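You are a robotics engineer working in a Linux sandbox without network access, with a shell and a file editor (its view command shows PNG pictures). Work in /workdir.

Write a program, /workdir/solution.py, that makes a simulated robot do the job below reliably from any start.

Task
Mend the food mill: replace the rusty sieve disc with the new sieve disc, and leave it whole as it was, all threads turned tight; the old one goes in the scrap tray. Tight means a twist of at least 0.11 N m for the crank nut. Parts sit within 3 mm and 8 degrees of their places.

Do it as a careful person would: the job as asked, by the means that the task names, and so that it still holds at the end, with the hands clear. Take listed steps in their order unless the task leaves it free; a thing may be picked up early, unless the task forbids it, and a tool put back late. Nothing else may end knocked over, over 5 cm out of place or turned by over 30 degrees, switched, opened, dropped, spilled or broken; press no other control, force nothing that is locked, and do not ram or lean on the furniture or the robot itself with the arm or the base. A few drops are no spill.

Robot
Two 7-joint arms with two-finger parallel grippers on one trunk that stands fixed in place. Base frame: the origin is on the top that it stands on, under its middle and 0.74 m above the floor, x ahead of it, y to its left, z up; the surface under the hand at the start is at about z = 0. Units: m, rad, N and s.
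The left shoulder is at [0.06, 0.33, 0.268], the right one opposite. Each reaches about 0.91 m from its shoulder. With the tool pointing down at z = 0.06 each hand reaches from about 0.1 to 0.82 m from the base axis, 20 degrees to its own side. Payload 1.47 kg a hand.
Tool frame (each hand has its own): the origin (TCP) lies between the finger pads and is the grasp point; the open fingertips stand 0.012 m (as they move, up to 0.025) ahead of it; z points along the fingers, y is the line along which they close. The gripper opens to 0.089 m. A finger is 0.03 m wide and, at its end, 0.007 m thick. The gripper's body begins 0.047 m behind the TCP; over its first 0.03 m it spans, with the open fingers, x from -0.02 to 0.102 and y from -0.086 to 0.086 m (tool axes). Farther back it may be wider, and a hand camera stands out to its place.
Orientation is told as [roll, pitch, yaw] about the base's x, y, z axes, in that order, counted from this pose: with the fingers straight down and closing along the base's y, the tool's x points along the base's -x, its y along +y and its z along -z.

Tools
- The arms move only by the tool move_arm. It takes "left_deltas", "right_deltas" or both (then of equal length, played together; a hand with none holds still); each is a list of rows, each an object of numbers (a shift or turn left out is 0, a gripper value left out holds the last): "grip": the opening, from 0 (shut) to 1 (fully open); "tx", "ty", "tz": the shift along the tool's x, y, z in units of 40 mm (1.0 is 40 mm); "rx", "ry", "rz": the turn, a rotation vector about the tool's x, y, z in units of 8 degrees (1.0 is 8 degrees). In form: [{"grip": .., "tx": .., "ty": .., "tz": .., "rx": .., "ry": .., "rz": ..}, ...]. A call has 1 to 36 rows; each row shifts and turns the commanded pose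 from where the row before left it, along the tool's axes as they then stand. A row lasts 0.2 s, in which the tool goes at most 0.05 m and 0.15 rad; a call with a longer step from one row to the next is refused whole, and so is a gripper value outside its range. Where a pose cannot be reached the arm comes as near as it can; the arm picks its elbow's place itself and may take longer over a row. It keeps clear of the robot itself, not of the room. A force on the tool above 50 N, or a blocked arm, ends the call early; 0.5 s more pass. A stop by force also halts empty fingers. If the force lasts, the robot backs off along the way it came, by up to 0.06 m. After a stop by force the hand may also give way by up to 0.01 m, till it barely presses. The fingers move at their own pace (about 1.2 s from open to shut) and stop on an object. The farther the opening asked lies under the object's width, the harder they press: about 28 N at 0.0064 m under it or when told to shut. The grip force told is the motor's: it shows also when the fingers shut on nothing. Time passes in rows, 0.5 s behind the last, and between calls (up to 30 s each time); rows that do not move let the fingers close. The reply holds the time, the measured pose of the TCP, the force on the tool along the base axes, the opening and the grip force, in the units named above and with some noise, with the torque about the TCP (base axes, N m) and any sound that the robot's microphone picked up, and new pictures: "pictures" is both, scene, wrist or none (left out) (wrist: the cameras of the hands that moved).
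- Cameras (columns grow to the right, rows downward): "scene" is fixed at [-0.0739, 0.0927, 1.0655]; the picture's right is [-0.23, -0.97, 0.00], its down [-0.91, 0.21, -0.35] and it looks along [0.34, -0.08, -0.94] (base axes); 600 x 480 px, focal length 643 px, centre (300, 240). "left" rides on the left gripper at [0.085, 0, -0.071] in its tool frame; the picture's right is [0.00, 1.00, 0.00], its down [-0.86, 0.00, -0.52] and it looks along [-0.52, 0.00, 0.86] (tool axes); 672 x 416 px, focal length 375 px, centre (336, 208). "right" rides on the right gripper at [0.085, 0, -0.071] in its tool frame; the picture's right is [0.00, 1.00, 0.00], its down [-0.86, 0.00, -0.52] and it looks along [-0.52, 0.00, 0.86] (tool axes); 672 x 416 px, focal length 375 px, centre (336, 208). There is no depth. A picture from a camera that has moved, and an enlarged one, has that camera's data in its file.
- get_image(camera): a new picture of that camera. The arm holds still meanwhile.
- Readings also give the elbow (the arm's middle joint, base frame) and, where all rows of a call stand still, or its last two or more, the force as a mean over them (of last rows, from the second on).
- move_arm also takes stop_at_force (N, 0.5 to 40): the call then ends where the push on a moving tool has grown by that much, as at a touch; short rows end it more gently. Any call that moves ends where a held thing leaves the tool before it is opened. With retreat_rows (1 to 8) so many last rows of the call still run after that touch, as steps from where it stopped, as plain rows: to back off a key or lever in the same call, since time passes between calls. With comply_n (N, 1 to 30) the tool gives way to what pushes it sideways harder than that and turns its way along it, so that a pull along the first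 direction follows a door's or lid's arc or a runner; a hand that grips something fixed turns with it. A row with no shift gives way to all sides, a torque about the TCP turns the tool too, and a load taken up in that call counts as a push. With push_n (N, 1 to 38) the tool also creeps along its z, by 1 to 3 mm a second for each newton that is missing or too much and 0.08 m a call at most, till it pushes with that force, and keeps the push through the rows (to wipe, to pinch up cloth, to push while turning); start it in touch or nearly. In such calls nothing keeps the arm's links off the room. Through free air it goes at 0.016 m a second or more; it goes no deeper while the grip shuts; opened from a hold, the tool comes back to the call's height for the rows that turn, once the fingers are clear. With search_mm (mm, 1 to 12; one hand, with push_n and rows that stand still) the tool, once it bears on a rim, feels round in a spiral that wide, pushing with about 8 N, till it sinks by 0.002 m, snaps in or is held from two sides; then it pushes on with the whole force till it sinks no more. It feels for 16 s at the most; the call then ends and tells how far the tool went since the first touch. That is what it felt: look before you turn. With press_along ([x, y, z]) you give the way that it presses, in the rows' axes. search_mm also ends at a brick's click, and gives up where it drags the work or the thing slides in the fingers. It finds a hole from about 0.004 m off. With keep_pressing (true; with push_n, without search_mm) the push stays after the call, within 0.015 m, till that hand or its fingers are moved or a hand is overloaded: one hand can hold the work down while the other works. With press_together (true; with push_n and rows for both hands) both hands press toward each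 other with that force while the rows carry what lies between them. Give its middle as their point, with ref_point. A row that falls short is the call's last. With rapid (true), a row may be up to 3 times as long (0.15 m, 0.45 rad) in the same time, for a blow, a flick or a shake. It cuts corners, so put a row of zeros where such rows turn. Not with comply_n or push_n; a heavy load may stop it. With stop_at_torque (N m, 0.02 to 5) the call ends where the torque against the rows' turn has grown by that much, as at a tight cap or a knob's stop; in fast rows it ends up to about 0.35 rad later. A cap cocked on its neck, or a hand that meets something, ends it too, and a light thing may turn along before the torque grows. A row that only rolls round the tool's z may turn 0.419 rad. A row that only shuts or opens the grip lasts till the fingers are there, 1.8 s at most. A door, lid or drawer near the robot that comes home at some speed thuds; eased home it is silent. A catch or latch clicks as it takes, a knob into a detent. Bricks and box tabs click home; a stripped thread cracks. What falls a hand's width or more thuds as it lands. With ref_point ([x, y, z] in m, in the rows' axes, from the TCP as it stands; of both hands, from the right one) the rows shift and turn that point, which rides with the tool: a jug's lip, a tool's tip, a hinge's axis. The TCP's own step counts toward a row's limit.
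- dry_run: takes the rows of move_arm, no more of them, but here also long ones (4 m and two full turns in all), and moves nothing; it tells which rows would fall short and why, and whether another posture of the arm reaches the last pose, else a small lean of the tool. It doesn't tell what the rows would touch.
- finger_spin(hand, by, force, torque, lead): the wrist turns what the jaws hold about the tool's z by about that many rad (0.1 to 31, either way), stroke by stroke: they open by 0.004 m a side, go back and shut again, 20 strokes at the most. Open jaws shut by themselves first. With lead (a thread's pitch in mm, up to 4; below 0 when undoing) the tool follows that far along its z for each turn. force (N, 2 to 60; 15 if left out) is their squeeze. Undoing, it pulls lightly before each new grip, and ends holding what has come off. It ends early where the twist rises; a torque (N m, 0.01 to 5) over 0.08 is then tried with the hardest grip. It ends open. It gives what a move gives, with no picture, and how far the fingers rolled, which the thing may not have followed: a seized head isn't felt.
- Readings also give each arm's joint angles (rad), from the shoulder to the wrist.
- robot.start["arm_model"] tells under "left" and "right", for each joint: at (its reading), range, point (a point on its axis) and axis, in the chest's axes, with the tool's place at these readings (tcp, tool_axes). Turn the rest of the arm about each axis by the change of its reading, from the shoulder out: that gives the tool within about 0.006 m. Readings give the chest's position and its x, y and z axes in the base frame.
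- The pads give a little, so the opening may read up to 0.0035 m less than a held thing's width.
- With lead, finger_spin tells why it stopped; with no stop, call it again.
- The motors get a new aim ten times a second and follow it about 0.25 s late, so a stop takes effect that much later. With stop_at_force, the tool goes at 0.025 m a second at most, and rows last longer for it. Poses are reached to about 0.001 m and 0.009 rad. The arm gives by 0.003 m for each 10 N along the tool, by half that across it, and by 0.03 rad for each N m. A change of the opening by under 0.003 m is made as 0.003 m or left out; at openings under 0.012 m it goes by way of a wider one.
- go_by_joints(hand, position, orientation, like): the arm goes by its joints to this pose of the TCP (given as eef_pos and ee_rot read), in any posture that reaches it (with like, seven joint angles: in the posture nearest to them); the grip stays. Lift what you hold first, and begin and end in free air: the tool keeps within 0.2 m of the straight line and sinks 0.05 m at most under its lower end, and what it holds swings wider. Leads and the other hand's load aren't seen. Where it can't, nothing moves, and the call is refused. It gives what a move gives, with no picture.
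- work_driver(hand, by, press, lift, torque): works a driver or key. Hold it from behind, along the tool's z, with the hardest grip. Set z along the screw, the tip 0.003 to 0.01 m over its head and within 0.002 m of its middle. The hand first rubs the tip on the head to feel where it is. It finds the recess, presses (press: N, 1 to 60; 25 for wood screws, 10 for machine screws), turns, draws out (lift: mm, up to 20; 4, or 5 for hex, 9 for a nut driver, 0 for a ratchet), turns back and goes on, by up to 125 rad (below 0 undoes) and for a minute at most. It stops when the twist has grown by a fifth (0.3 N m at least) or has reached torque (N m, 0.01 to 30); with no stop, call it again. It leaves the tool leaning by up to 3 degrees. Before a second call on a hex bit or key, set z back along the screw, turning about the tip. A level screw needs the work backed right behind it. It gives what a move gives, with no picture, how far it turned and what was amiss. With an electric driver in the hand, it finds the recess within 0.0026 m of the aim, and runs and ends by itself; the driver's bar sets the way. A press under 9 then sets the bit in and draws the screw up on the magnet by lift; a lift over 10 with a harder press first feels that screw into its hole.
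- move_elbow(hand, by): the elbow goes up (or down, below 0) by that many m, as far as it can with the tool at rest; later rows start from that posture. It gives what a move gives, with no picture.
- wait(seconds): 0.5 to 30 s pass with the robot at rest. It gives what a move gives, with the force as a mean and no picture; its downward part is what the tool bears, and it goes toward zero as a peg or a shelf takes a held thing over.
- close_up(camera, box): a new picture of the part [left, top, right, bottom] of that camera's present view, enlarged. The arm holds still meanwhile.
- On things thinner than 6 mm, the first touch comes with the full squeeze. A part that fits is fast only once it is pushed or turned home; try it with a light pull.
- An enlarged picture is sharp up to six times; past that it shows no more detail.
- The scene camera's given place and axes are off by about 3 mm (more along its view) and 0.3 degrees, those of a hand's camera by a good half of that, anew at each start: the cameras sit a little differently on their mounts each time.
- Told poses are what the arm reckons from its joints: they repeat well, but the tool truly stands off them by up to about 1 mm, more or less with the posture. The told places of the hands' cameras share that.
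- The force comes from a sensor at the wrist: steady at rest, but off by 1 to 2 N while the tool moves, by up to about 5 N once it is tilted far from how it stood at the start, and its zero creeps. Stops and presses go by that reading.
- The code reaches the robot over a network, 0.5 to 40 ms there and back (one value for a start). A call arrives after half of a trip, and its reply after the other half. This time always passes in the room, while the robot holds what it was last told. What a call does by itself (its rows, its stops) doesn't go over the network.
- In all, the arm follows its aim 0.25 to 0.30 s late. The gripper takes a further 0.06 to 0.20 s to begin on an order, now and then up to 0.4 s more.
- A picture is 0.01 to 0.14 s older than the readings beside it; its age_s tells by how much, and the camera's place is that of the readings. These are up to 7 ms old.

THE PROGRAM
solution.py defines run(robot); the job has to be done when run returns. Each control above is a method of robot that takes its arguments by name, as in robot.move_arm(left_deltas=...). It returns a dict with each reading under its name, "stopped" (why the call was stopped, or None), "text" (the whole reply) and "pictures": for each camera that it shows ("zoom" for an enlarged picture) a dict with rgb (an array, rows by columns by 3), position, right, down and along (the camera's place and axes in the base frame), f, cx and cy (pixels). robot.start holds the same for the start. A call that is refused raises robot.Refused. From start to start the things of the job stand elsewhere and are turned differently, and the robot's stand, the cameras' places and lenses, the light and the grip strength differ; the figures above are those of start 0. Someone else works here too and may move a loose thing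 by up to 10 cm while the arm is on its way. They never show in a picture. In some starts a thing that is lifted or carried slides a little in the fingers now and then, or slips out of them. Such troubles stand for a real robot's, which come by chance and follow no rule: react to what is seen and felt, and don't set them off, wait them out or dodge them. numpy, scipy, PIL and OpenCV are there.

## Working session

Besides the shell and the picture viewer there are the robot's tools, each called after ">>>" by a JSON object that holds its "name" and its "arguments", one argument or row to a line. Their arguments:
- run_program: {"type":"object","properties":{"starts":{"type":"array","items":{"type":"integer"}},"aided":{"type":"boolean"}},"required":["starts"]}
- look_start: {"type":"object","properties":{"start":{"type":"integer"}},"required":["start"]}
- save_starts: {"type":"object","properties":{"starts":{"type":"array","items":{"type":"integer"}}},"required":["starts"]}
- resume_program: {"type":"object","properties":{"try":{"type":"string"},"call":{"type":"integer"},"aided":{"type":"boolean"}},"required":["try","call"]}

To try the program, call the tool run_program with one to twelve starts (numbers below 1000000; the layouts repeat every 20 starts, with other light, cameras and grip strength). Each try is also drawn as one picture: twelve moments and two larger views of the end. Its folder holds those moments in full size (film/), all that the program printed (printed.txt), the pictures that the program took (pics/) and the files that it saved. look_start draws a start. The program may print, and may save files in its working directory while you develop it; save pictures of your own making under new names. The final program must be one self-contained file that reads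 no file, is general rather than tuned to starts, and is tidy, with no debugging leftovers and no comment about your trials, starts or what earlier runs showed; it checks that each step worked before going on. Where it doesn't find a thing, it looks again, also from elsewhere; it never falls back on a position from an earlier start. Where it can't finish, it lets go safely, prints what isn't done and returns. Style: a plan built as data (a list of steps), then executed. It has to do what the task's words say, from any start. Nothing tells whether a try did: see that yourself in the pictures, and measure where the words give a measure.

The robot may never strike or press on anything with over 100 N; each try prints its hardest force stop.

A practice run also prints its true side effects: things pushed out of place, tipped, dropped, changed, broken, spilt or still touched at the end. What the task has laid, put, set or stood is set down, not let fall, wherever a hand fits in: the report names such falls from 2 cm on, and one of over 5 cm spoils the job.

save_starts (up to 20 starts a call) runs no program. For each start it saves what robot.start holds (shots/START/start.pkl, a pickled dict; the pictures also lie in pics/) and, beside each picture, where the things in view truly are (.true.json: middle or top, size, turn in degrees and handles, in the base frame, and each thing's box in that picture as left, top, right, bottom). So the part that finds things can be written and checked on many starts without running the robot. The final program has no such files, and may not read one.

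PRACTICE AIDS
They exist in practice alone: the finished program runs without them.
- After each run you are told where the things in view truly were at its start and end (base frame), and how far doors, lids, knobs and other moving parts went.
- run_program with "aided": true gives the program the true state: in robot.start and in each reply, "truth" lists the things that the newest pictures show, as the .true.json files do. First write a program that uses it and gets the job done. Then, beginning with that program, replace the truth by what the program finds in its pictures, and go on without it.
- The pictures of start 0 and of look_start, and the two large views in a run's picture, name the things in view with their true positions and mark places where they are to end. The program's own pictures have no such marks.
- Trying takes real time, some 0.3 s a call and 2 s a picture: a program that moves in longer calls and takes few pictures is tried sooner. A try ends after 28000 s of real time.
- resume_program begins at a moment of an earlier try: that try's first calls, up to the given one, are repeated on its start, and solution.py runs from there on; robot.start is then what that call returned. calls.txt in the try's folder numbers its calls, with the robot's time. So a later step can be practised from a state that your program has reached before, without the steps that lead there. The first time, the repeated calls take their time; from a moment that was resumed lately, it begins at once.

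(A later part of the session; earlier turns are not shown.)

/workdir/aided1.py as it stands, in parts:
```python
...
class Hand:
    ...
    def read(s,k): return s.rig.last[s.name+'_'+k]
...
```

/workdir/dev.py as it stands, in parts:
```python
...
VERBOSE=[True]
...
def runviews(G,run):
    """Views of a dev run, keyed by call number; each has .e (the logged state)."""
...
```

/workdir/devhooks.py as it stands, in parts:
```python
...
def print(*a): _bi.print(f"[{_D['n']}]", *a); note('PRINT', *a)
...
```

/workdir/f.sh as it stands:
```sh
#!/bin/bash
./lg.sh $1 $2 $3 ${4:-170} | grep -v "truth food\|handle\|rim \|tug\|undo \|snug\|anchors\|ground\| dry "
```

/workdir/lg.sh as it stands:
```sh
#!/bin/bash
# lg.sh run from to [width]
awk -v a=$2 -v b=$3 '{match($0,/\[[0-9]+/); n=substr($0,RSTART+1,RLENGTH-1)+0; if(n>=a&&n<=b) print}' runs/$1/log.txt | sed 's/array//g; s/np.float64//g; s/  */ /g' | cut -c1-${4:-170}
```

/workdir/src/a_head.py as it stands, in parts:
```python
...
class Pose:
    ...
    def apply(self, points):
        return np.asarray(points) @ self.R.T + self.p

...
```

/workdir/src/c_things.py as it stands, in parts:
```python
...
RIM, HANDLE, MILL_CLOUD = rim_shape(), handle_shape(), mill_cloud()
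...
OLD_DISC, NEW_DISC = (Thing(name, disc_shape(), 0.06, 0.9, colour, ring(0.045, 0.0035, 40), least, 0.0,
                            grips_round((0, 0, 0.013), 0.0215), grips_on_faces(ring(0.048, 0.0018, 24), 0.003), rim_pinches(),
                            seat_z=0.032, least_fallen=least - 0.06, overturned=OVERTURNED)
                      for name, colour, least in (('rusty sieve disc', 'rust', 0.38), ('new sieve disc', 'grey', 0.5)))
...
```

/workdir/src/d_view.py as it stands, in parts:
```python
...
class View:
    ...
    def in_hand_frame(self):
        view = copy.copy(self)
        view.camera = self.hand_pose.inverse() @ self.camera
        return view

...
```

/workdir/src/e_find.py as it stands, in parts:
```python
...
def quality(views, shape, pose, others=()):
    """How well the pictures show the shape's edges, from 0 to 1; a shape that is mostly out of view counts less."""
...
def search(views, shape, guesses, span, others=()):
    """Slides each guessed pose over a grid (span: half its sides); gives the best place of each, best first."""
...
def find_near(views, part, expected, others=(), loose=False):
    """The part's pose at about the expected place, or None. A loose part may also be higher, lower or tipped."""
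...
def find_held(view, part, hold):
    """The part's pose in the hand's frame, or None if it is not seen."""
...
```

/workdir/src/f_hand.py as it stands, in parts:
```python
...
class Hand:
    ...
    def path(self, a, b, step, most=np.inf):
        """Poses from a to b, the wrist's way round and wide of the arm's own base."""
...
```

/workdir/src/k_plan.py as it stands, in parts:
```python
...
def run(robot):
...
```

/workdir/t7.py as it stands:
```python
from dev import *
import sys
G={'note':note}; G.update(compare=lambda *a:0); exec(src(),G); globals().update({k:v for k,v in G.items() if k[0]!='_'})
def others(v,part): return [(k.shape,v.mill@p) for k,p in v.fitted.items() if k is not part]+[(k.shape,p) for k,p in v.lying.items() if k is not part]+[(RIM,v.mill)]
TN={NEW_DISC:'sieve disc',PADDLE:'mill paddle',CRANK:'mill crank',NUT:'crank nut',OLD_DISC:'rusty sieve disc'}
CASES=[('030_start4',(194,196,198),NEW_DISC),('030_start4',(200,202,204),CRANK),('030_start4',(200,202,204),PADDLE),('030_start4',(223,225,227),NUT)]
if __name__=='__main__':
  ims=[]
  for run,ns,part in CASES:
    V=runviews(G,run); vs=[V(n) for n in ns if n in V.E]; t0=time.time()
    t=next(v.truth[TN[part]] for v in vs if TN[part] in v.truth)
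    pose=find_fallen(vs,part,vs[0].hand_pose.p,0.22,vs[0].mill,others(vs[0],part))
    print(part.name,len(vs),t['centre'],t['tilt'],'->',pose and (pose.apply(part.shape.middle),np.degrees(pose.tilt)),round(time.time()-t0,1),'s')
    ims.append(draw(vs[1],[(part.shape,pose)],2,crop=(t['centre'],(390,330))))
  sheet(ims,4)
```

View /workdir/a.png

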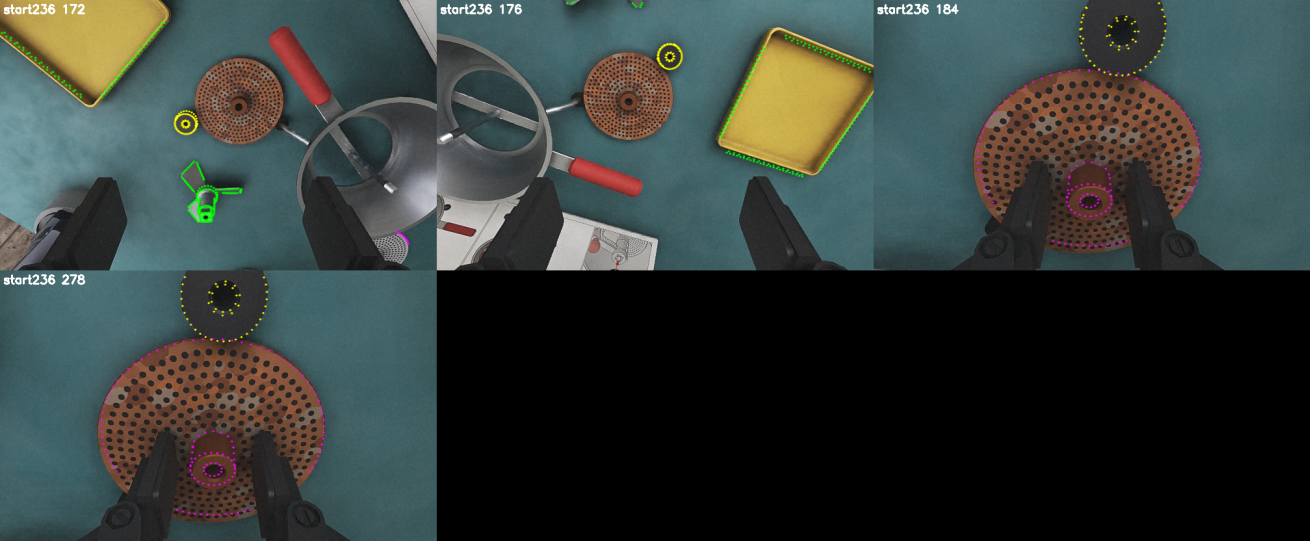

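```bash
cd /workdir && ./f.sh 049_start239 250 300 220; echo; ./f.sh 049_start242 255 300 220
```

```text
 [255 476s] standing crank [(0.81, ([ 0.476, -0.465, 0. ]), 1.0)]
 [255 476s] truth crank err mm [-0.4 0.8 -0.2] yaw -149.7 -150.0 tilt 0.0 0 at [0.449, -0.482, 0.017]
 [258 480s] near crank 0.8172 [ 475.9 -465.1 0. ] -149.5703 [ 0. 0. -0.] 1
 [258 480s] truth crank err mm [-0.5 0.8 -0.2] yaw -149.6 -150.0 tilt 0.0 0 at [0.449, -0.482, 0.017]
 [265 494s] held crank 0.4969 [ -0.6 -0.6 -28.3] [-0.2181 -0.1114 0. ] 0.5978 | 0.5772 [ 8.8 -0.8 -36.4] [-0.2 -4.7 -0. ] 0.4806
 [265 494s] held crank 0.5772 [ 8.8 -0.8 -36.4] [-0.2 -4.7 -0. ] 0.4806 | 0.5772 [ 8.8 -0.8 -36.4] [-0.2 -4.7 -0. ] 0.4806
 [265 494s] truth crank err mm [-2.5 -6.6 -6.2] yaw -103.1 -103.0 tilt 4.6 0 at [0.182, -0.128, 0.164]
 [265 494s] near paddle 0.5865 [188.7 -95.2 36. ] -103.5034 [ 0. 0. -0.] 1
 [265 494s] truth paddle err mm [-0.3 1. 0. ] yaw -103.5 -103.0 tilt 0.0 0 at [0.187, -0.105, 0.07]
 [267 499s] PRINT put the crank back: the crank met something over the post
 [268 501s] spot [ 0.34 -0.34 0. ] 0.4599
 [269 501s] chosen right 0.0125 70 0 [ 0.3638 -0.3133 0.037 ] [0.2 4.7 0. ] 2.3407
 [276 513s] held crank 0.5128 [ 8.7 -0.7 -36.1] [-0.2 -4.1 0. ] 0.0448 | 0.5925 [ -0.6 -1.3 -28. ] [-0.2646 0.156 0. ] 0.8608
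 [276 513s] held crank 0.5925 [ -0.6 -1.3 -28. ] [-0.2646 0.156 0. ] 0.8608 | 0.5925 [ -0.6 -1.3 -28. ] [-0.2646 0.156 0. ] 0.8608
 [276 513s] truth crank err mm [-0.2 0.6 0.2] yaw -130.0 -131.0 tilt 4.6 5 at [0.344, -0.336, 0.113]
 [277 513s] chosen right 0.0136 35 0 [ 0.3597 -0.3181 0.028 ] [ 0.2681 -0.1499 0. ] 2.3255
 [279 522s] contact True 0.0002 0.1025
 [282 524s] standing crank [(0.82, ([ 0.359, -0.317, 0. ]), 1.0)]
 [282 524s] truth crank err mm [-0.6 1.7 -0.2] yaw -130.3 -130.0 tilt 0.0 0 at [0.339, -0.343, 0.017]
 [282 524s] ===== put the crank back
 [283 524s] chosen right 0.0333 2 0 [ 0.3589 -0.3171 0.028 ] [ 0. 0. -0.] 2.3166
 [286 528s] standing crank [(0.82, ([ 0.359, -0.317, 0. ]), 1.0)]
 [286 528s] truth crank err mm [-0.7 1.8 -0.2] yaw -130.3 -130.0 tilt 0.0 0 at [0.339, -0.343, 0.017]
 [289 532s] near crank 0.8317 [ 358.7 -317.4 0. ] -130.216 [ 0. 0. -0.] 1
 [289 532s] truth crank err mm [-0.8 1.4 -0.2] yaw -130.2 -130.0 tilt 0.0 0 at [0.339, -0.343, 0.017]
 [296 544s] held crank 0.6582 [ -0.4 -1. -27.6] [-0.1943 0.3866 0. ] 1.1006 | 0.6661 [ 0. -1. -28.1] [-0.166 0.4485 -0. ] 1.0907
 [296 544s] truth crank err mm [-0.9 1. -0.6] yaw -102.2 -103.0 tilt 0.2 0 at [0.182, -0.127, 0.164]
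 [296 544s] near paddle 0.6 [189. -95.3 36. ] -103.5796 [ 0. 0. -0.] 1
 [296 544s] truth paddle err mm [-0. 0.9 0. ] yaw -103.6 -103.0 tilt 0.0 0 at [0.187, -0.105, 0.07]

 [256 464s] near paddle 0.7827 [ 510.8 -398.1 0. ] -120.4588 [0. 0. 0.] 1
 [256 464s] truth paddle err mm [ 1.3 -1.9 0. ] yaw -120.5 -120.0 tilt 0.0 0 at [0.505, -0.404, 0.034]
 [264 477s] held paddle 0.7246 [ -0.5 0.3 -63.4] [ 0.8061 0.047 -0. ] -0.0508 | 0.7211 [ -0.5 0.3 -63.5] [0.9172 0.0446 0. ] -0.0712
 [264 477s] truth paddle err mm [ 1.6 -1.1 -0.5] yaw -90.5 -90.0 tilt 0.5 0 at [0.308, -0.102, 0.182]
 [269 486s] enter [ 0.3098 -0.0932 0.1687] [ 0.3101 -0.0935 0.0994]
 [272 492s] down 0.0111 [0.4, -0.4, -1.1]
 [272 492s] PRINT put the paddle back: the paddle sticks on the post
 [273 497s] spot [ 0.34 -0.32 0. ] 0.4113
 [274 497s] chosen right 0.0011 35 0 [ 0.3406 -0.3199 0.0617] [ 0.1058 -0.8006 -0. ] 3.7503
 [278 504s] held paddle 0.7052 [ -0.1 0.3 -63.4] [ 0.6453 0.1464 -0. ] 0.4592 | 0.7047 [ -0.1 0.2 -63.3] [0.5574 0.1684 0. ] 0.4485
 [278 504s] truth paddle err mm [ 0.6 -1.2 -0.5] yaw -118.2 -118.0 tilt 0.4 1 at [0.335, -0.326, 0.123]
 [279 504s] chosen right 0.0004 35 0 [ 0.3408 -0.3198 0.0617] [ 0.1982 -0.6313 0. ] 3.6005
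 [281 512s] contact True 0.0013 0.1455
 [284 515s] standing paddle [(0.74, ([ 0.341, -0.321, 0. ]), 1.0)]
 [284 515s] truth paddle err mm [ 1.2 -1.5 0. ] yaw -108.8 -108.0 tilt 0.0 0 at [0.337, -0.328, 0.034]
 [284 515s] ===== put the paddle back
 [285 515s] chosen right 0.0005 126 0 [ 0.341 -0.321 0.064] [0. 0. 0.] 3.4269
 [289 519s] standing paddle [(0.73, ([ 0.341, -0.321, 0. ]), 1.0)]
 [289 519s] truth paddle err mm [ 1.5 -1.6 0. ] yaw -108.8 -108.0 tilt 0.0 0 at [0.337, -0.328, 0.034]
 [292 523s] near paddle 0.7455 [ 341.3 -320.9 0. ] -108.6893 [ 0. 0. -0.] 1
 [292 523s] truth paddle err mm [ 1.5 -1.5 0. ] yaw -108.7 -108.0 tilt 0.0 0 at [0.337, -0.328, 0.034]
 [296 530s] held paddle 0.6766 [ -0.3 0.4 -64.2] [ 0.3571 0.0661 -0. ] -3.8048 | 0.6115 [ -0.7 0.2 -64.5] [ 0.8237 0.3656 -0. ] -5.0186
 [296 530s] truth paddle err mm [ 2.2 -0.2 0.1] yaw -94.1 -94.0 tilt 0.8 0 at [0.307, -0.103, 0.181]
 [298 535s] enter [ 0.3102 -0.0934 0.1694] [ 0.3098 -0.0933 0.1002]
```

```bash
cd /workdir && ./f.sh 049_start237 268 345 220; echo; ./f.sh 049_start240 112 200 220
```

```text
 [268 497s] near crank 0.8543 [ 348.1 -447. 0. ] -130.408 [ 0. 0. -0.] 1
 [268 497s] truth crank err mm [ 0.6 -0.1 -0.2] yaw -130.4 -130.0 tilt 0.0 0 at [0.327, -0.471, 0.017]
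 [270 500s] STOP move_arm stopped in row 9 (right hand): the held thing left the tool; the commanded pose is now the measured one
 [270 500s] PRINT put the crank back: the crank slipped out of the fingers
 [277 511s] fallen crank -0.30x0@(0.201,-0.091,0.094)/0 -0.00x2@(0.201,-0.091,0.112)/165 -2.65x307@(0.348,-0.448,0.161)/164
 [284 523s] fallen crank 0.79x306@(0.395,-0.417,0.021)/171 0.45x301@(0.396,-0.416,0.001)/3 -0.30x0@(0.201,-0.091,0.094)/0
 [290 537s] fallen crank 0.80x300@(0.395,-0.416,0.018)/166 -0.30x0@(0.201,-0.091,0.094)/0 0.00x0@(0.201,-0.091,0.112)/165
 [290 537s] truth crank err mm [-0.4 -0.7 0.4] yaw 32.1 -152.0 tilt 165.8 165 at [0.365, -0.432, 0.009]
 [290 537s] none right 0 0 0
 [291 537s] chosen right 2.9202 770 0 [ 0.3424 -0.4441 0.0423] [ -0.6 -45.8 0. ] 5.4085
 [300 567s] spot [ 0.46 -0.38 0. ] 0.3878
 [301 567s] chosen right 1.978 525 0 [ 0.4286 -0.3958 0.0592] [ 0.2 65. -0. ] 2.4976
 [306 581s] held crank 0.4047 [ 21.2 -0.4 -59.8] [ 0.5 -119.9 0. ] -1.0157 | 0.7922 [ 38.5 4.3 -55.5] [ 13.9 -133.5 0. ] -6.597
 [306 581s] truth crank err mm [ -4.2 -3.6 -12.3] yaw -159.0 -154.0 tilt 69.3 53 at [0.468, -0.376, 0.139]
 [307 581s] chosen right 2.4018 525 0 [ 0.4379 -0.4046 0.0727] [ 1.3 65.4 0. ] 2.0295
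 [309 589s] contact False -0.0142 68.8593
 [309 589s] PRINT put the crank back: the crank did not come to stand
 [312 601s] spot [ 0.33 -0.47 0. ] 0.4002
 [313 601s] chosen right 2.4118 525 0 [ 0.2975 -0.4761 0.0727] [ 1.3 65.4 -0. ] 2.327
 [318 610s] held crank 0.8125 [ 37.8 1.7 -55.6] [ 6.8 -134.3 0. ] 3.2882 | 0.8103 [ 37.4 -6.8 -57.5] [ -13.3 -133. 0. ] 10.6406
 [318 610s] truth crank err mm [-3.4 -1.3 -9.8] yaw -168.9 -167.0 tilt 69.0 55 at [0.339, -0.466, 0.151]
 [319 610s] chosen right 2.4135 525 0 [ 0.2987 -0.4823 0.0719] [ 1. 65.7 -0. ] 2.1604
 [321 619s] contact True -0.0109 68.5468
 [332 640s] fallen crank 0.86x334@(0.342,-0.453,-0.000)/1 0.52x295@(0.342,-0.453,0.015)/164 -0.30x0@(0.201,-0.091,0.094)/0
 [332 640s] truth crank err mm [-0.7 -0.3 -0.9] yaw -179.6 -179.0 tilt 1.2 0 at [0.311, -0.453, 0.017]
 [332 640s] ===== put the crank back
 [333 640s] chosen right 0.0503 2 0 [ 0.3423 -0.4533 0.028 ] [ 0. 0. -0.] 2.7227
 [337 654s] standing crank [(0.82, ([ 0.343, -0.453, 0. ]), 1.0)]
 [337 654s] truth crank err mm [-0.1 -0.5 -0.2] yaw -179.2 -179.0 tilt 0.0 0 at [0.311, -0.453, 0.017]
 [340 658s] near crank 0.8267 [ 342.7 -453.2 0. ] -179.3183 [0. 0. 0.] 1
 [340 658s] truth crank err mm [ 0. -0.6 -0.2] yaw -179.3 -179.0 tilt 0.0 0 at [0.311, -0.453, 0.017]
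 [344 666s] held crank 0.8184 [ -0. -0.1 -27.6] [-0.0689 0.684 0. ] -1.859 | 0.7731 [ 0.1 -0.1 -27.8] [-0.0676 0.8248 -0. ] -0.4437
 [344 666s] truth crank err mm [-0.4 -0.1 -0.5] yaw -86.5 -86.0 tilt 0.5 0 at [0.204, -0.123, 0.163]
 [344 666s] near paddle 0.5921 [201.1 -90.9 36. ] -84.1386 [0. 0. 0.] 1
 [344 666s] truth paddle err mm [ 0.1 -0.9 -0. ] yaw -84.1 -84.0 tilt 0.0 0 at [0.202, -0.099, 0.07]

 [112 213s] spot [ 0.42 -0.5 0. ] 0.7667
 [113 213s] chosen right 0.0133 35 0 [ 0.4492 -0.5085 0.0292] [0.8725 0.6683 0. ] 3.0112
 [114 215s] STOP move_arm stopped in row 5 (right hand): the held thing left the tool; the commanded pose is now the measured one
 [114 215s] PRINT lift the crank off and lay it aside: the crank slipped out of the fingers
 [121 228s] near paddle 0.5717 [219.8 -39.9 36. ] -141.8414 [ 0. 0. -0.] 1
 [121 228s] fallen crank 0.46x216@(0.199,-0.034,0.112)/84 0.29x212@(0.204,-0.036,0.123)/82 0.27x175@(0.184,-0.038,0.118)/108
 [121 228s] truth crank err mm [ 1.1 0.1 -0.7] yaw -162.6 -163.0 tilt 83.9 84 at [0.179, -0.04, 0.083]
 [121 228s] none right 0 0 0
 [136 272s] mount left [-1.5 1.1 -0. ] [ 0.028 0.0815 -0. ] [0.86, 0.93, 0.96, 0.84]
 [136 272s] none left 0 0 0
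 [142 286s] chosen right 1.7704 1656 0 [ 0.1887 -0.0438 0.1305] [ 20.2 -11. -0. ] 0.9158
 [151 319s] spot [ 0.21 -0.53 0. ] 1.0846
 [152 319s] chosen right 0.4578 490 0 [ 0.2307 -0.4899 0.0288] [-0.4 62.9 0. ] 4.6743
 [158 337s] held crank 0.2254 [ 7. 0.1 -20.8] [18.1 70.2 0. ] -5.3505 | 0.7587 [ 7. 0. -25.8] [20.4 77.7 0. ] -5.3969
 [158 337s] truth crank err mm [ 0.5 1.3 -0.5] yaw -116.0 -115.0 tilt 17.3 17 at [0.201, -0.537, 0.109]
 [159 337s] chosen right 0.6977 490 0 [ 0.259 -0.5168 0.0412] [-0.3 62. -0. ] 5.4235
 [167 359s] contact False -0.0136 18.2622
 [167 359s] PRINT lift the crank off and lay it aside: the crank did not come to stand
 [170 370s] spot [ 0.37 -0.16 0. ] 1.3282
 [171 370s] chosen right 0.7402 490 0 [ 0.3614 -0.21 0.0412] [-0.3 62. 0. ] 2.2773
 [179 389s] held crank 0.7336 [ 4.8 0.8 -26.6] [19.9 75.8 0. ] 0.1729 | 0.8059 [ 6.9 0.7 -30.1] [19.3 72.3 -0. ] 0.1937
 [179 389s] truth crank err mm [ 0.1 -0.6 -0.4] yaw 86.4 86.0 tilt 12.7 13 at [0.372, -0.153, 0.121]
 [180 389s] chosen right 0.4482 525 0 [ 0.3758 -0.2149 0.0302] [-0.3 65.6 -0. ] 1.9478
 [182 398s] contact True -0.0064 8.9059
```

```bash
cd /workdir && grep -h -B1 "sticks on" runs/0[3-4]*/log.txt | grep down; echo; grep -h " down " runs/04[079]*/log.txt | grep -v PRINT | awk '{print $4}' | sort -n | awk '{printf "%s ", $1}'; echo; cat t9.py; cat dev.py
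```

```text
  [207 396s] down 0.0526 [0.0, -0.1, -1.1]
  [204 379s] down 0.0501 [-0.2, 0.9, 0.6]
  [246 447s] down 0.0062 [-0.1, 0.1, 0.7]
  [223 413s] down 0.0053 [-0.6, 0.5, 0.2]
  [238 439s] down 0.0128 [-1.2, 0.5, 1.0]
  [243 446s] down 0.0109 [0.2, 0.0, -1.2]
  [513 1094s] down 0.0143 [0.1, -0.5, 1.3]
  [272 492s] down 0.0111 [0.4, -0.4, -1.1]

-0.0012 -0.0011 -0.0011 -0.0009 -0.0008 -0.0008 -0.0008 -0.0007 -0.0007 -0.0007 -0.0007 -0.0007 -0.0006 -0.0006 -0.0006 -0.0006 -0.0006 -0.0005 -0.0005 -0.0004 -0.0004 -0.0004 -0.0004 -0.0004 -0.0004 -0.0004 -0.0004 -0.0004 -0.0004 -0.0004 -0.0004 -0.0004 -0.0004 -0.0004 -0.0003 -0.0003 -0.0003 -0.0003 -0.0003 -0.0003 -0.0003 -0.0003 -0.0003 -0.0002 -0.0002 -0.0002 -0.0002 -0.0002 -0.0002 -0.0001 -0.0001 -0.0001 -0.0001 -0.0001 -0.0001 -0.0 -0.0 0.0 0.0 0.0 0.0 0.0 0.0 set set set set 0.0001 0.0001 0.0001 0.0001 0.0001 0.0001 0.0001 0.0001 0.0001 0.0002 0.0002 0.0002 0.0002 0.0002 0.0002 0.0002 0.0002 0.0002 0.0002 0.0002 0.0003 0.0003 0.0003 0.0003 0.0003 0.0003 0.0004 0.0004 0.0004 0.0004 0.0004 0.0005 0.0006 0.0006 0.0006 0.0007 0.0009 0.001 0.0013 0.0062 0.0109 0.0111 0.0128 
# offline test of find_fallen on every logged search:  t9.py [run-glob ...] [part=word] [max=N] [n=..] [cols=]
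from t7 import *
import re, multiprocessing as mp
h=open('/workdir/devhooks.py').read(); exec(h[h.index('_FITS = []'):],G)
NAME={t.name:t for t in TN}
def cases(runs):
    for r in runs:
        r,_,ns=r.partition(':')
        for d in sorted(glob.glob(f'/workdir/runs/{r}*' if not ns else f'/workdir/runs/{r}')):
            if not os.path.exists(d+'/views.pkl'): continue
            for m in re.finditer(r'\[(\d+) \d+s\] fallen (crank nut|crank|paddle|new sieve disc|rusty sieve disc)',open(d+'/log.txt').read()):
                if not ns or m[1] in ns.split(','): yield os.path.basename(d),int(m[1]),m[2]
LOG=[]
def scene(run,n):
    V=runviews(G,run); ns=[k for k in V.ns if k<=n]; vs=[V(k) for k in ns[-3:]]; v=vs[-1]
    job=Job(type('R',(),dict(start={}))); job.mill,job.fitted,job.lying=v.mill,v.fitted,v.lying
    for k in ns:
        if not V.E[k][0]['part']: job.table.take_in(V(k))
    job.table.explain(job.footprints()); return job,vs
def one(c):
    run,n,name=c; part=NAME[name]; job,vs=scene(run,n); job.forget(part)
    t=next((v.truth[TN[part]] for v in vs if TN[part] in v.truth),None); LOG.clear(); G['note']=lambda *a:LOG.append(a); t0=time.process_time()
    v=vs[-1]; z=v.hand_pose.p[2]
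    _,pose=job.make_out(job.right,vs,part,v.hand_pose.p,z,v.mill@Pose(part.seat_z*UP))
    cl=None if pose is None else pose.apply(part.shape.cloud); mid=None if pose is None else (cl.min(0)+cl.max(0))/2
    err=None if pose is None or t is None else np.linalg.norm(mid-t['centre'])*1e3
    txt=f"{run[:3]}_{run[9:]} {n} {name[:5]} z{z:.2f} d{t and round(apart(t['centre'],v.hand_pose.p),2)} t{t and t['tilt']} -> "+('none' if pose is None else f"err {err and round(err)}")+f" | {[a[1] for a in LOG if a[0]=='anchors']} {time.process_time()-t0:.0f}s "+[a for a in LOG if a[0]=='fallen'][-1][2]
    c=mid if pose is not None else np.array(t['centre'] if t else v.hand_pose.p)
    return txt,np.hstack([draw(u,[(part.shape,pose,others(v,part))],2 if part is NUT else 1,crop=(c,(220,220)))[::1] for u in vs]),pose and (pose.p,pose.R)
if __name__=='__main__':
    opt=dict(a.split('=') for a in sys.argv[1:] if '=' in a)
    C=[c for c in cases([a for a in sys.argv[1:] if '=' not in a]) if opt.get('part','') in c[2]]
    seen={}; C=[c for c in C if seen.setdefault(c[0],[]).append(0) or len(seen[c[0]])<=int(opt.get('max',99))]
    with mp.Pool(int(os.cpu_count())) as p: R=p.map(one,C,1)
    for k,r in enumerate(R): print(k,r[0][:int(opt.get('w',175))])
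    sheet([r[1] for r in R],int(opt.get('cols',2)))
    old=pickle.load(open('found.pkl','rb')) if os.path.exists('found.pkl') else {}
    pickle.dump({**old,**{c:r[2] for c,r in zip(C,R)}},open('found.pkl','wb'))
import numpy as np, cv2, json, glob, os, pickle, time
from PIL import Image
np.set_printoptions(suppress=True,precision=4,linewidth=200)
def src(*names): return ''.join(open(f).read() for f in sorted(glob.glob('/workdir/src/*.py')) if not names or os.path.basename(f)[0] in names)
VERBOSE=[True]
def note(*a):
    if VERBOSE[0]: print('     .',*[round(x,3) if isinstance(x,float) else x for x in a])
CAM=np.array([[0,1,0],[-0.8547,0,-0.5191],[-0.5191,0,0.8547]]).T
FLIP=np.diag([-1.,1,-1])
def loadpic(path):
    d=json.load(open(path[:-4]+'.json')); d['rgb']=np.array(Image.open(path).convert('RGB')); return d
def toolof(G,d):
    R=np.array([d['right'],d['down'],d['along']]).T@CAM.T
    return G['Pose'](np.array(d['position'])-R@np.array([0.0854,0,-0.0705]),R@FLIP)
def view(G,path,opening=0.05,mount=None,tint=None,hand=None):
    d=loadpic(path); v=G['View'](d,hand or toolof(G,d),opening,mount or G['Pose'](),tint); v.rgb=d['rgb']; return v
def draw(v,items,scale=1,fingers=False,crop=None):
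    im=cv2.resize(v.rgb,None,fx=scale,fy=scale,interpolation=cv2.INTER_CUBIC)
    if fingers:
        e=cv2.resize(v.free,None,fx=scale,fy=scale,interpolation=cv2.INTER_NEAREST); e=cv2.morphologyEx(e,cv2.MORPH_GRADIENT,np.ones((2,2),np.uint8))>0; im[e]=(0,128,255)
    for k,it in enumerate(items):
        sh,pose=it[:2]
        if pose is None: continue
        p,t=v.edges(sh,pose,it[2] if len(it)>2 else ())
        if len(p)==0: continue
        for q in (v.project(pose.apply(p))+0.5)*scale-0.5: cv2.circle(im,(int(round(q[0]*16)),int(round(q[1]*16))),16,[(0,255,0),(255,0,255),(255,255,0),(0,255,255)][k%4],-1,cv2.LINE_AA,4)
    if crop is not None:
        c=((v.project(np.array(crop[0]))+0.5)*scale).astype(int); w,h=crop[1]
        x=np.clip(c[0]-w//2,0,max(0,im.shape[1]-w)); y=np.clip(c[1]-h//2,0,max(0,im.shape[0]-h)); im=im[y:y+h,x:x+w]
    return im
def sheet(ims,cols,out='/workdir/a.png',scale=1):
    w=max(i.shape[1] for i in ims);h=max(i.shape[0] for i in ims)
    W=np.zeros((h*((len(ims)+cols-1)//cols),w*cols,3),np.uint8)
    for k,i in enumerate(ims): W[(k//cols)*h:(k//cols)*h+i.shape[0],(k%cols)*w:(k%cols)*w+i.shape[1]]=i
    if scale!=1: W=cv2.resize(W,None,fx=scale,fy=scale,interpolation=cv2.INTER_AREA)
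    Image.fromarray(W).save(out)
def runviews(G,run):
    """Views of a dev run, keyed by call number; each has .e (the logged state)."""
    L=pickle.load(open(glob.glob(f'/workdir/runs/{run}/views.pkl')[0],'rb')); F=[f for f in sorted(glob.glob(f'/workdir/runs/{run}/pics/*.png')) if '/000_' not in f]
    P=lambda p: None if p is None else G['Pose'](*p)
    T={t.name:t for t in map(G.get,('TRAY','OLD_DISC','NEW_DISC','PADDLE','CRANK','NUT'))}
    cams=[toolof(G,json.load(open(f[:-4]+'.json'))) for f in F]; E={}; k=0; tints={}
    for e in L:
        while k<len(F) and (np.linalg.norm(cams[k].p-e['pose'][0])>0.004 or cams[k].angle_to(P(e['pose']))>0.03): k+=1
        if k<len(F): E[e['n']]=(e,F[k]); k+=1
    def V(n,mount=None):
        e,f=E[n]
        if e['hand'] not in tints: e0,f0=next(x for x in E.values() if x[0]['hand']==e['hand']); tints[e['hand']]=e['tint'] if isinstance(e['tint'],tuple) else view(G,f0,e0['opening']).palette
        v=view(G,f,e['opening'],mount or P(e['mount']),tints[e['hand']],P(e['pose'])); v.e=e; v.mill=P(e['mill']); v.hold=P(e['hold']); v.part=T.get(e['part'])
        v.fitted={T[k]:P(p) for k,p in e['fitted'].items()}; v.lying={T[k]:P(p) for k,p in e['lying'].items()}; v.truth=e['truth']; return v
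    V.ns=list(E); V.E=E
    return V
```

```bash
cd /workdir && sed -n 262,276p runs/049_start242/calls.txt | cut -c1-260; for f in $(grep -l "paddle sticks" runs/04*/log.txt); do echo $f; grep -B6 "sticks on" $f | cut -c1-200; done
```

```text
262 476.0 s move_arm
263 477.4 s move_arm
264 477.4 s get_image
265 481.1 s move_arm
266 482.4 s move_arm
267 483.7 s move_arm
268 485.1 s move_arm
269 486.4 s move_arm
270 488.5 s move_arm
271 491.4 s move_arm
272 492.3 s move_arm
273 497.0 s move_arm
274 497.2 s dry_run
275 499.7 s move_arm
276 502.7 s move_arm
runs/040_start71/log.txt
  [240 434s] held paddle 0.6575 [  1.3  -0.1 -64. ] [ 0.0405  0.1571 -0.    ] -5.7367 | 0.6521 [  1.2  -0.2 -64. ] [-0.0428  0.1121 -0.    ] -5.9059
  [240 434s]    truth paddle err mm [-0.3  0.4 -0.6] yaw -101.4 -101.0 tilt 0.1 0 at [0.248, -0.042, 0.181]
  [240 434s] rim 0.8739 [ 0.2488 -0.0321  0.    ]
  [240 434s]    truth food mill bowl err mm [0.6 1.1 0. ] yaw -95.5 -96.0 tilt 0.0 0 at [0.262, 0.017, 0.059]
  [243 440s] enter [ 0.2483 -0.0306  0.1689] [ 0.2486 -0.0307  0.1   ]
  [246 447s] down 0.0062 [-0.1, 0.1, 0.7]
  [246 447s] PRINT put the paddle back: the paddle sticks on the post
runs/042_start76/log.txt
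  [217 400s]    truth paddle err mm [1.2 0.  0.3] yaw -86.9 -86.0 tilt 0.4 0 at [0.378, -0.202, 0.181]
  [217 400s] rim 0.7216 [ 0.3791 -0.1926  0.    ]
  [217 400s] handle 0.8998 -93.7705
  [217 400s]    truth food mill bowl err mm [ 1.2  0.  -0. ] yaw -93.8 -94.0 tilt 0.0 0 at [0.39, -0.142, 0.059]
  [220 406s] enter [ 0.3794 -0.1925  0.1691] [ 0.3797 -0.1926  0.0998]
  [223 413s] down 0.0053 [-0.6, 0.5, 0.2]
  [223 413s] PRINT put the paddle back: the paddle sticks on the post
runs/047_start206/log.txt
  [232 427s] held paddle 0.3937 [ -1.6   0.  -63.1] [0.0348 0.2762 0.    ] 4.9566 | 0.6682 [  1.6   0.  -67. ] [-0.3 -1.  -0. ] 4.6806
  [232 427s]    truth paddle err mm [ 0.7 -1.3  0.7] yaw -84.4 -84.0 tilt 1.2 0 at [0.335, -0.106, 0.175]
  [232 427s] rim 0.8213 [ 0.3348 -0.0975  0.    ]
  [232 427s]    truth food mill bowl err mm [ 0.4 -1.1  0. ] yaw -88.8 -89.0 tilt 0.0 0 at [0.342, -0.045, 0.059]
  [235 433s] enter [ 0.3352 -0.0975  0.1719] [ 0.335  -0.0972  0.103 ]
  [238 439s] down 0.0128 [-1.2, 0.5, 1.0]
  [238 439s] PRINT put the paddle back: the paddle sticks on the post
runs/047_start209/log.txt
  [239 436s]    truth paddle err mm [ 1.  -0.7  0.3] yaw -90.6 -90.0 tilt 0.4 0 at [0.31, -0.079, 0.181]
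  [239 436s] rim 0.8988 [ 0.3113 -0.0704  0.    ]
  [239 436s] handle 0.9292 -90.3487
  [239 436s]    truth food mill bowl err mm [ 1.7 -0.3  0. ] yaw -90.3 -91.0 tilt 0.0 0 at [0.319, -0.019, 0.059]
  [240 440s] enter [ 0.311  -0.0694  0.1693] [ 0.3114 -0.0692  0.1005]
  [243 446s] down 0.0109 [0.2, 0.0, -1.2]
  [243 446s] PRINT put the paddle back: the paddle sticks on the post
runs/048_start36/log.txt
  [508 1084s] held paddle 0.745 [ -1.2  -0.8 -64.4] [ 0.1359 -0.5701 -0.    ] 2.5998 | 0.6956 [ -1.1  -0.3 -64.4] [-0.258  -0.7587  0.    ] 3.6375
  [508 1084s]    truth paddle err mm [0.5 1.1 0.1] yaw -90.1 -89.0 tilt 0.4 0 at [0.378, -0.203, 0.182]
  [508 1084s] rim 0.8689 [ 0.3783 -0.1921  0.    ]
  [508 1084s]    truth food mill bowl err mm [0.5 0.7 0. ] yaw -92.7 -93.0 tilt 0.0 0 at [0.389, -0.142, 0.059]
  [510 1089s] enter [ 0.3773 -0.1915  0.1692] [ 0.3772 -0.1919  0.1004]
  [513 1094s] down 0.0143 [0.1, -0.5, 1.3]
  [513 1094s] PRINT drop 2 crank nut: the paddle sticks on the post
runs/049_start242/log.txt
  [264 477s]    truth paddle err mm [ 1.6 -1.1 -0.5] yaw -90.5 -90.0 tilt 0.5 0 at [0.308, -0.102, 0.182]
  [264 477s] rim 0.8767 [ 0.3096 -0.0938  0.    ]
  [264 477s] handle 0.8773 -90.4655
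  [264 477s]    truth food mill bowl err mm [ 1.  -0.7  0. ] yaw -90.5 -91.0 tilt 0.0 0 at [0.318, -0.042, 0.059]
  [269 486s] enter [ 0.3098 -0.0932  0.1687] [ 0.3101 -0.0935  0.0994]
  [272 492s] down 0.0111 [0.4, -0.4, -1.1]
  [272 492s] PRINT put the paddle back: the paddle sticks on the post
```

```bash
cd /workdir && ls runs/049_start242/state_* && cat ed.py && cat > t25.py <<'E'
# find_near (flat and loose) on a logged view of a lying part
from t7 import *
V=runviews(G,'049_start236')
for n in (184,200,216,231,247,262,278):
    v=V(n); exp=v.lying[OLD_DISC]
    for loose in (False,True): find_near([v],OLD_DISC,exp,[(RIM,v.mill)],loose)
E
export OMP_NUM_THREADS=1 OPENBLAS_NUM_THREADS=1; python3 t25.py; grep -l "find_held" t*.py
```

```text
runs/049_start242/state_0.txt
runs/049_start242/state_104.txt
runs/049_start242/state_125.txt
runs/049_start242/state_143.txt
runs/049_start242/state_16.txt
runs/049_start242/state_166.txt
runs/049_start242/state_210.txt
runs/049_start242/state_244.txt
runs/049_start242/state_28.txt
runs/049_start242/state_284.txt
runs/049_start242/state_304.txt
runs/049_start242/state_330.txt
runs/049_start242/state_354.txt
runs/049_start242/state_383.txt
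runs/049_start242/state_388.txt
def sub(f,a,b,n=1):
    f='/workdir/src/'+f if '/' not in f else f
    s=open(f).read(); assert s.count(a)>=1,(f,a); assert n==0 or s.count(a)==1,('ambiguous',f,a); open(f,'w').write(s.replace(a,b))
     . near rusty sieve disc 0.36 [310.1961 -42.1189   0.    ] -170.214 [0. 0. 0.] 1
     . near rusty sieve disc 0.565 [308.6638 -42.0843   2.6268] -170.214 [ 1.8092 -0.5022 -0.    ] 1
     . near rusty sieve disc 0.376 [310.2864 -41.8943   0.    ] 134.5 [0. 0. 0.] 1
     . near rusty sieve disc 0.528 [308.8641 -42.1116   2.6227] 134.5 [ 1.1209  0.759  -0.    ] 1
     . near rusty sieve disc 0.363 [310.2749 -42.0725   0.    ] 134.441 [0. 0. 0.] 1
     . near rusty sieve disc 0.58 [308.7872 -41.9655   2.7213] 134.441 [1.424  1.2102 0.    ] 1
     . near rusty sieve disc 0.373 [310.1038 -41.8771   0.    ] 134.37 [0. 0. 0.] 1
     . near rusty sieve disc 0.513 [308.9767 -41.9437   2.7113] 134.37 [ 1.35    0.8251 -0.    ] 1
     . near rusty sieve disc 0.375 [310.1447 -42.0759   0.    ] 137.703 [0. 0. 0.] 1
     . near rusty sieve disc 0.546 [308.8413 -42.1977   2.56  ] 137.703 [1.4322 0.8483 0.    ] 1
     . near rusty sieve disc 0.37 [310.1541 -42.2885   0.    ] -55.897 [0. 0. 0.] 1
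     . near rusty sieve disc 0.519 [308.9252 -42.234    2.7352] -55.897 [-1.0986 -0.9091 -0.    ] 1
     . near rusty sieve disc 0.391 [310.2519 -41.8991   0.    ] -55.908 [0. 0. 0.] 1
     . near rusty sieve disc 0.51 [309.1722 -42.201    2.6327] -55.908 [-0.7809 -0.7919 -0.    ] 1
t1.py
t12.py
t14.py
t20.py
t5.py
```

```bash
cd /workdir && cat t20.py | head -40; cat > t26.py <<'E'
# from the logs: slid vs plain held fits, with the error of the chosen one
import re,glob,numpy as np
rows=[]
for f in sorted(glob.glob('runs/0[34]*/log.txt')):
    L=open(f).read().splitlines()
    for i,l in enumerate(L):
        m=re.search(r'\[(\d+) \d+s\] held (crank nut|crank|paddle|new sieve disc|rusty sieve disc) (\S+) \[(.*?)\] \[(.*?)\] \S+ \| (\S+) \[(.*?)\] \[(.*?)\]',l)
        if not m or 'held' in L[i-1] and f'[{m[1]} ' in L[i-1]: continue
        a,b=(np.array(m[k].split(),float) for k in (4,7)); qa,qb=float(m[3]),float(m[6])
        t=next((re.search(r'err mm \[(.*?)\]',x) for x in L[i+1:i+6] if 'truth '+m[2]+' err' in x and f'[{m[1]} ' in x),None)
        d=np.linalg.norm(a-b)
        if t and qb>qa+0.04 and d>3: rows.append((round(qb-qa,2),round(d,1),round(np.linalg.norm(np.array(t[1].split(),float)),1),qa,qb,m[2],f[5:17],m[1]))
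for r in sorted(rows): print(*r)
E
python3 t26.py | head -70
```

```text
from t7 import *
VERBOSE[0]=False
runs=sorted(os.path.basename(d) for d in glob.glob('runs/04[46]_start*'))
for run in runs:
    try: V=runviews(G,run)
    except Exception as e: print(run,e); continue
    for n in V.ns:
        e=V.E[n][0]
        if e['part'] not in ('crank','rusty sieve disc','new sieve disc'): continue
        v=V(n); part=v.part; t=e['truth'].get(TN[part])
        views=[v.in_hand_frame()]
        h=find_held(v,part,v.hold)
        if h is None: print(run,n,'none',t and t['tilt']); continue
        q0=quality(views,part.shape,h)
        h2=find_held(v,part,h@part.overturned)
        q1=quality(views,part.shape,h2) if h2 else 0
        h3=refine(views,part.shape,h@part.overturned,(0.003,0.0005,0.003,0.01,0.06,0)); q3=quality(views,part.shape,h3)
        print(run,n,part.name,'true tilt',t and t['tilt'],'seen tilt',round(np.degrees((v.hand_pose@h).tilt)),'q',round(q0,2),'flipped: full',round(q1,2),h2 and round(np.degrees((v.hand_pose@h2).tilt)),'refine only',round(q3,2))
0.04 4.2 0.8 0.5867 0.6268 crank 031_start14/ 208
0.04 4.8 0.8 0.5689 0.6111 crank nut 037_start40/ 257
0.05 3.1 3.2 0.5509 0.5979 crank 036_start8/l 188
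0.05 3.5 4.2 0.5819 0.6345 paddle 037_start45/ 199
0.06 3.2 2.5 0.5849 0.6435 crank nut 046_start29/ 620
0.06 3.7 2.5 0.6077 0.669 crank 046_start23/ 1767
0.06 4.3 5.6 0.7224 0.7779 rusty sieve disc 046_start31/ 1281
0.06 4.4 2.3 0.6175 0.6767 crank nut 048_start36/ 875
0.06 8.7 2.4 0.6712 0.7311 rusty sieve disc 046_start25/ 1071
0.07 3.3 0.9 0.5864 0.6581 crank nut 042_start74/ 90
0.07 4.1 0.7 0.7336 0.8059 crank 049_start240 179
0.07 7.1 8.2 0.5055 0.5763 crank 043_start7/l 274
0.07 8.3 6.7 0.4368 0.5054 crank nut 046_start34/ 688
0.08 4.8 4.4 0.5743 0.6572 crank nut 046_start29/ 194
0.08 5.8 7.5 0.5063 0.5836 crank 048_start37/ 725
0.08 12.3 0.7 0.5128 0.5925 crank 049_start239 276
0.08 12.4 9.4 0.4969 0.5772 crank 049_start239 265
0.09 3.1 2.4 0.566 0.6546 crank nut 037_start40/ 80
0.09 3.5 3.4 0.5432 0.6349 paddle 035_start12/ 202
0.1 3.1 3.3 0.5002 0.6007 crank nut 046_start29/ 453
0.1 4.1 1.1 0.653 0.75 crank nut 035_start18/ 240
0.1 4.2 4.8 0.373 0.4746 crank nut 046_start25/ 145
0.11 3.4 2.9 0.5124 0.6203 crank nut 046_start23/ 990
0.11 4.0 5.4 0.69 0.7978 crank nut 038_start5/l 926
0.11 5.1 7.4 0.5391 0.6451 paddle 037_start45/ 210
0.11 5.2 2.4 0.6175 0.7304 crank nut 038_start3/l 167
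0.13 3.4 8.6 0.4452 0.5784 crank 043_start7/l 631
0.13 4.2 1.4 0.6656 0.7991 crank 048_start32/ 693
0.13 4.8 10.9 0.3813 0.5152 crank nut 046_start28/ 250
0.14 3.5 1.1 0.5357 0.6758 paddle 042_start79/ 136
0.14 3.8 1.5 0.5704 0.7067 crank nut 031_start19/ 241
0.14 4.5 1.0 0.5597 0.6968 crank nut 040_start79/ 90
0.15 3.9 2.1 0.5245 0.6725 crank nut 046_start23/ 532
0.16 3.3 4.6 0.3709 0.5283 crank nut 048_start37/ 358
0.17 3.6 2.7 0.5679 0.7375 paddle 047_start206 244
0.17 9.9 78.9 0.2213 0.3867 crank nut 034_start12/ 99
0.18 3.5 1.4 0.3953 0.5758 rusty sieve disc 035_start22/ 147
0.18 6.4 4.4 0.5674 0.7512 rusty sieve disc 046_start29/ 1616
0.19 3.3 12.4 0.4427 0.6361 crank 043_start10/ 161
0.21 5.9 2.4 0.4007 0.6154 paddle 048_start37/ 1105
0.22 4.9 34.8 0.4032 0.6234 paddle 046_start25/ 941
0.22 5.7 4.2 0.5506 0.7737 rusty sieve disc 046_start29/ 1675
0.22 7.2 0.9 0.3933 0.615 paddle 042_start76/ 247
0.23 3.1 2.8 0.4288 0.6552 crank 049_start236 115
0.23 6.0 35.9 0.4578 0.687 paddle 048_start36/ 1081
0.24 5.9 528.9 0.3044 0.545 crank nut 034_start21/ 169
0.24 6.0 1.4 0.3517 0.5899 paddle 037_start45/ 233
0.25 13.3 11.7 0.3884 0.6353 crank 048_start37/ 897
0.26 7.4 0.6 0.4009 0.663 paddle 040_start71/ 252
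0.27 5.0 1.6 0.3937 0.6682 paddle 047_start206 232
0.29 8.3 554.2 0.103 0.392 crank nut 034_start21/ 227
0.29 9.3 551.1 0.1255 0.4174 crank nut 034_start21/ 301
0.3 5.0 1.6 0.3761 0.678 crank nut 040_start74/ 90
0.31 6.0 1.5 0.3943 0.7015 crank 035_start22/ 221
0.31 7.2 0.9 0.4127 0.723 paddle 042_start76/ 229
0.32 5.8 0.9 0.3157 0.631 paddle 031_start19/ 121
0.34 6.6 568.4 0.1369 0.4777 crank nut 034_start21/ 197
0.36 5.4 0.9 0.2692 0.6312 rusty sieve disc 048_start36/ 1419
0.36 9.1 18.2 0.3003 0.6635 crank 043_start2/l 350
0.36 10.1 2.7 0.2467 0.6032 crank 043_start7/l 156
0.36 15.6 1.0 0.3034 0.6618 crank 047_start219 222
0.38 4.1 3.4 0.3026 0.6782 rusty sieve disc 048_start36/ 1316
0.39 18.4 13.5 0.4047 0.7922 crank 049_start237 306
0.39 21.1 14.1 0.2781 0.6643 crank 043_start7/l 353
0.4 14.9 14.4 0.2065 0.6088 paddle 038_start3/l 455
0.41 6.7 3.8 0.2335 0.6421 rusty sieve disc 046_start25/ 1014
0.43 5.7 1.2 0.3007 0.7344 crank nut 035_start11/ 346
0.47 4.1 0.5 0.3285 0.7967 rusty sieve disc 049_start236 286
0.48 6.3 1.3 0.2489 0.7268 rusty sieve disc 040_start79/ 192
0.48 15.7 158.8 0.0924 0.5705 crank nut 034_start12/ 216
```

```bash
cd /workdir && grep -h "mount\| held " runs/049_start239/log.txt | cut -c1-170; cat > t27.py <<'E'
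# find_held on all logged held views; prints error against the truth:  t27.py out.pkl run...
from t7 import *
import multiprocessing as mp
VERBOSE[0]=False
def one(run):
    out={}
    V=runviews(G,run)
    for n in V.ns:
        e=V.E[n][0]
        if not e['part']: continue
        v=V(n); part=v.part; t=e['truth'].get(TN[part])
        if not t: continue
        h=find_held(v,part,v.hold)
        if h is None: out[run,n]=(part.name,None,0,None); continue
        cl=(v.hand_pose@h).apply(part.shape.cloud); 
        off={'crank':(0.0317,0,0.0168),'paddle':(0.009,0,0.034),'crank nut':(0,0,0.0085)}.get(part.name,(0,0,0.01))
        c=(v.hand_pose@h).apply(off)
        out[run,n]=(part.name,np.linalg.norm(c-t['centre'])*1e3,quality([v.in_hand_frame()],part.shape,h),h.p*1e3)
    return out
if __name__=='__main__':
    runs=sorted(os.path.basename(d) for r in sys.argv[2:] for d in glob.glob(f'runs/{r}*') if os.path.exists(d+'/views.pkl'))
    with mp.Pool(2) as p: R=p.map(one,runs,1)
    R={k:v for r in R for k,v in r.items()}; pickle.dump(R,open(sys.argv[1],'wb'))
    e=np.array([v[1] if v[1] is not None else 99 for v in R.values()]); print(len(e),'median',np.median(e),'>3:',(e>3).sum(),'>5',(e>5).sum(),'none',(e==99).sum(),'q',np.mean([v[2] for v in R.values()]))
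    for k,v in R.items():
        if v[1] is None or v[1]>3.5: print(k,v)
E
export OMP_NUM_THREADS=1 OPENBLAS_NUM_THREADS=1; time python3 t27.py h0.pkl 047 049
```

```text
  [26 54s] mount right [-0.3133  0.673   0.7123] [0.0978 0.0573 0.    ] [0.87, 0.86, 0.87, 0.95]
  [99 190s] held crank nut 0.6001 [ -1.8  -0.7 -27.8] [ 0.4208 -0.5843  0.    ] -0.0 | 0.6207 [ -0.3  -0.7 -29.1] [-0.0696  0.0111  0.    ] -0.0
  [99 190s] held crank nut 0.3641 [  1.3  -0.8 -10.9] [-112.  -139.2   -0. ] 6.1342 | 0.3952 [ -0.   -0.6 -11.2] [117.4 124.2  -0. ] 15.2413
  [99 190s] held crank nut 0.3641 [  1.3  -0.8 -10.9] [-112.  -139.2   -0. ] 6.1342 | 0.4159 [  9.7  -0.8 -20.9] [-57.8 -62.3   0. ] 14.1091
  [123 232s] held crank 0.721 [  0.6  -0.9 -28.2] [-0.1473  0.5586 -0.    ] -0.5272 | 0.6923 [  0.6  -0.9 -28.2] [-0.1518  0.653  -0.    ] 1.1991
  [146 275s] held paddle 0.5724 [  2.3  -0.6 -63.2] [-0.0241 -0.4268  0.    ] 3.8368 | 0.538 [  2.   -0.2 -63.7] [-0.1363  0.724   0.    ] 4.3287
  [167 315s] mount left [0.1591 0.8327 0.3457] [-0.1433 -0.1197  0.    ] [0.86, 0.94, 0.96, 0.88]
  [186 348s] held rusty sieve disc 0.7462 [ -0.8  -0.6 -39.7] [-0.3419 -0.0081  0.    ] -0.0004 | 0.7469 [ -0.8  -0.6 -39.8] [-0.3622 -0.0489 -0.    ] -0.0005
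  [192 360s] held rusty sieve disc 0.6428 [ -1.   -0.7 -39.7] [-0.3313 -0.0035 -0.    ] 0.0 | 0.6505 [ -0.9  -0.7 -39.8] [-0.3179 -0.0492  0.    ] -0.0001
  [220 406s] held new sieve disc 0.7541 [ -1.2  -0.8 -32.5] [-0.2578  0.277   0.    ] 0.0 | 0.7568 [ -1.2  -0.8 -32.5] [-0.2738  0.3023 -0.    ] 0.0
  [239 444s] held paddle 0.5026 [ -3.1  -0.5 -63.9] [ 0.0438  0.6397 -0.    ] 0.0234 | 0.5072 [ -3.2  -0.5 -63.8] [0.0881 0.5986 0.    ] 0.0231
  [239 444s] held paddle 0.5026 [ -3.1  -0.5 -63.9] [ 0.0438  0.6397 -0.    ] 0.0234 | 0.5072 [ -3.2  -0.5 -63.8] [0.0881 0.5986 0.    ] 0.0231
  [265 494s] held crank 0.4969 [ -0.6  -0.6 -28.3] [-0.2181 -0.1114  0.    ] 0.5978 | 0.5772 [  8.8  -0.8 -36.4] [-0.2 -4.7 -0. ] 0.4806
  [265 494s] held crank 0.5772 [  8.8  -0.8 -36.4] [-0.2 -4.7 -0. ] 0.4806 | 0.5772 [  8.8  -0.8 -36.4] [-0.2 -4.7 -0. ] 0.4806
  [276 513s] held crank 0.5128 [  8.7  -0.7 -36.1] [-0.2 -4.1  0. ] 0.0448 | 0.5925 [ -0.6  -1.3 -28. ] [-0.2646  0.156   0.    ] 0.8608
  [276 513s] held crank 0.5925 [ -0.6  -1.3 -28. ] [-0.2646  0.156   0.    ] 0.8608 | 0.5925 [ -0.6  -1.3 -28. ] [-0.2646  0.156   0.    ] 0.8608
  [296 544s] held crank 0.6582 [ -0.4  -1.  -27.6] [-0.1943  0.3866  0.    ] 1.1006 | 0.6661 [  0.   -1.  -28.1] [-0.166   0.4485 -0.    ] 1.0907
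  [323 590s] held crank nut 0.6699 [ -1.2   0.4 -26.9] [-0.0498  0.0658 -0.    ] -0.0001 | 0.6726 [ -0.8   0.3 -27.3] [0.0868 0.3296 0.    ] 0.0001
  [323 590s] held crank nut 0.3877 [  1.5   0.3 -10. ] [  99.  -149.6   -0. ] -141.198 | 0.3943 [ 0.2  0.5 -6.1] [  72.7 -148.4   -0. ] -126.4128
  [323 590s] held crank nut 0.3877 [  1.5   0.3 -10. ] [  99.  -149.6   -0. ] -141.198 | 0.4201 [  9.4   0.4 -19.1] [ 37.3 -77.3   0. ] -125.879
227 median 1.1179684525502733 >3: 5 >5 3 none 0 q 0.7141028382704646
('049_start237', 306) ('crank', np.float64(13.544910417973744), 0.7922422885894775, array([ 38.5465,   4.2977, -55.4922]))
('049_start237', 318) ('crank', np.float64(10.48127868759851), 0.8124966621398926, array([ 37.7717,   1.7292, -55.6018]))
('049_start239', 265) ('crank', np.float64(9.363912536604559), 0.5772307515144348, array([  8.7681,  -0.806 , -36.4427]))
real	0m51.712s
user	1m35.865s
sys	0m1.097s
```

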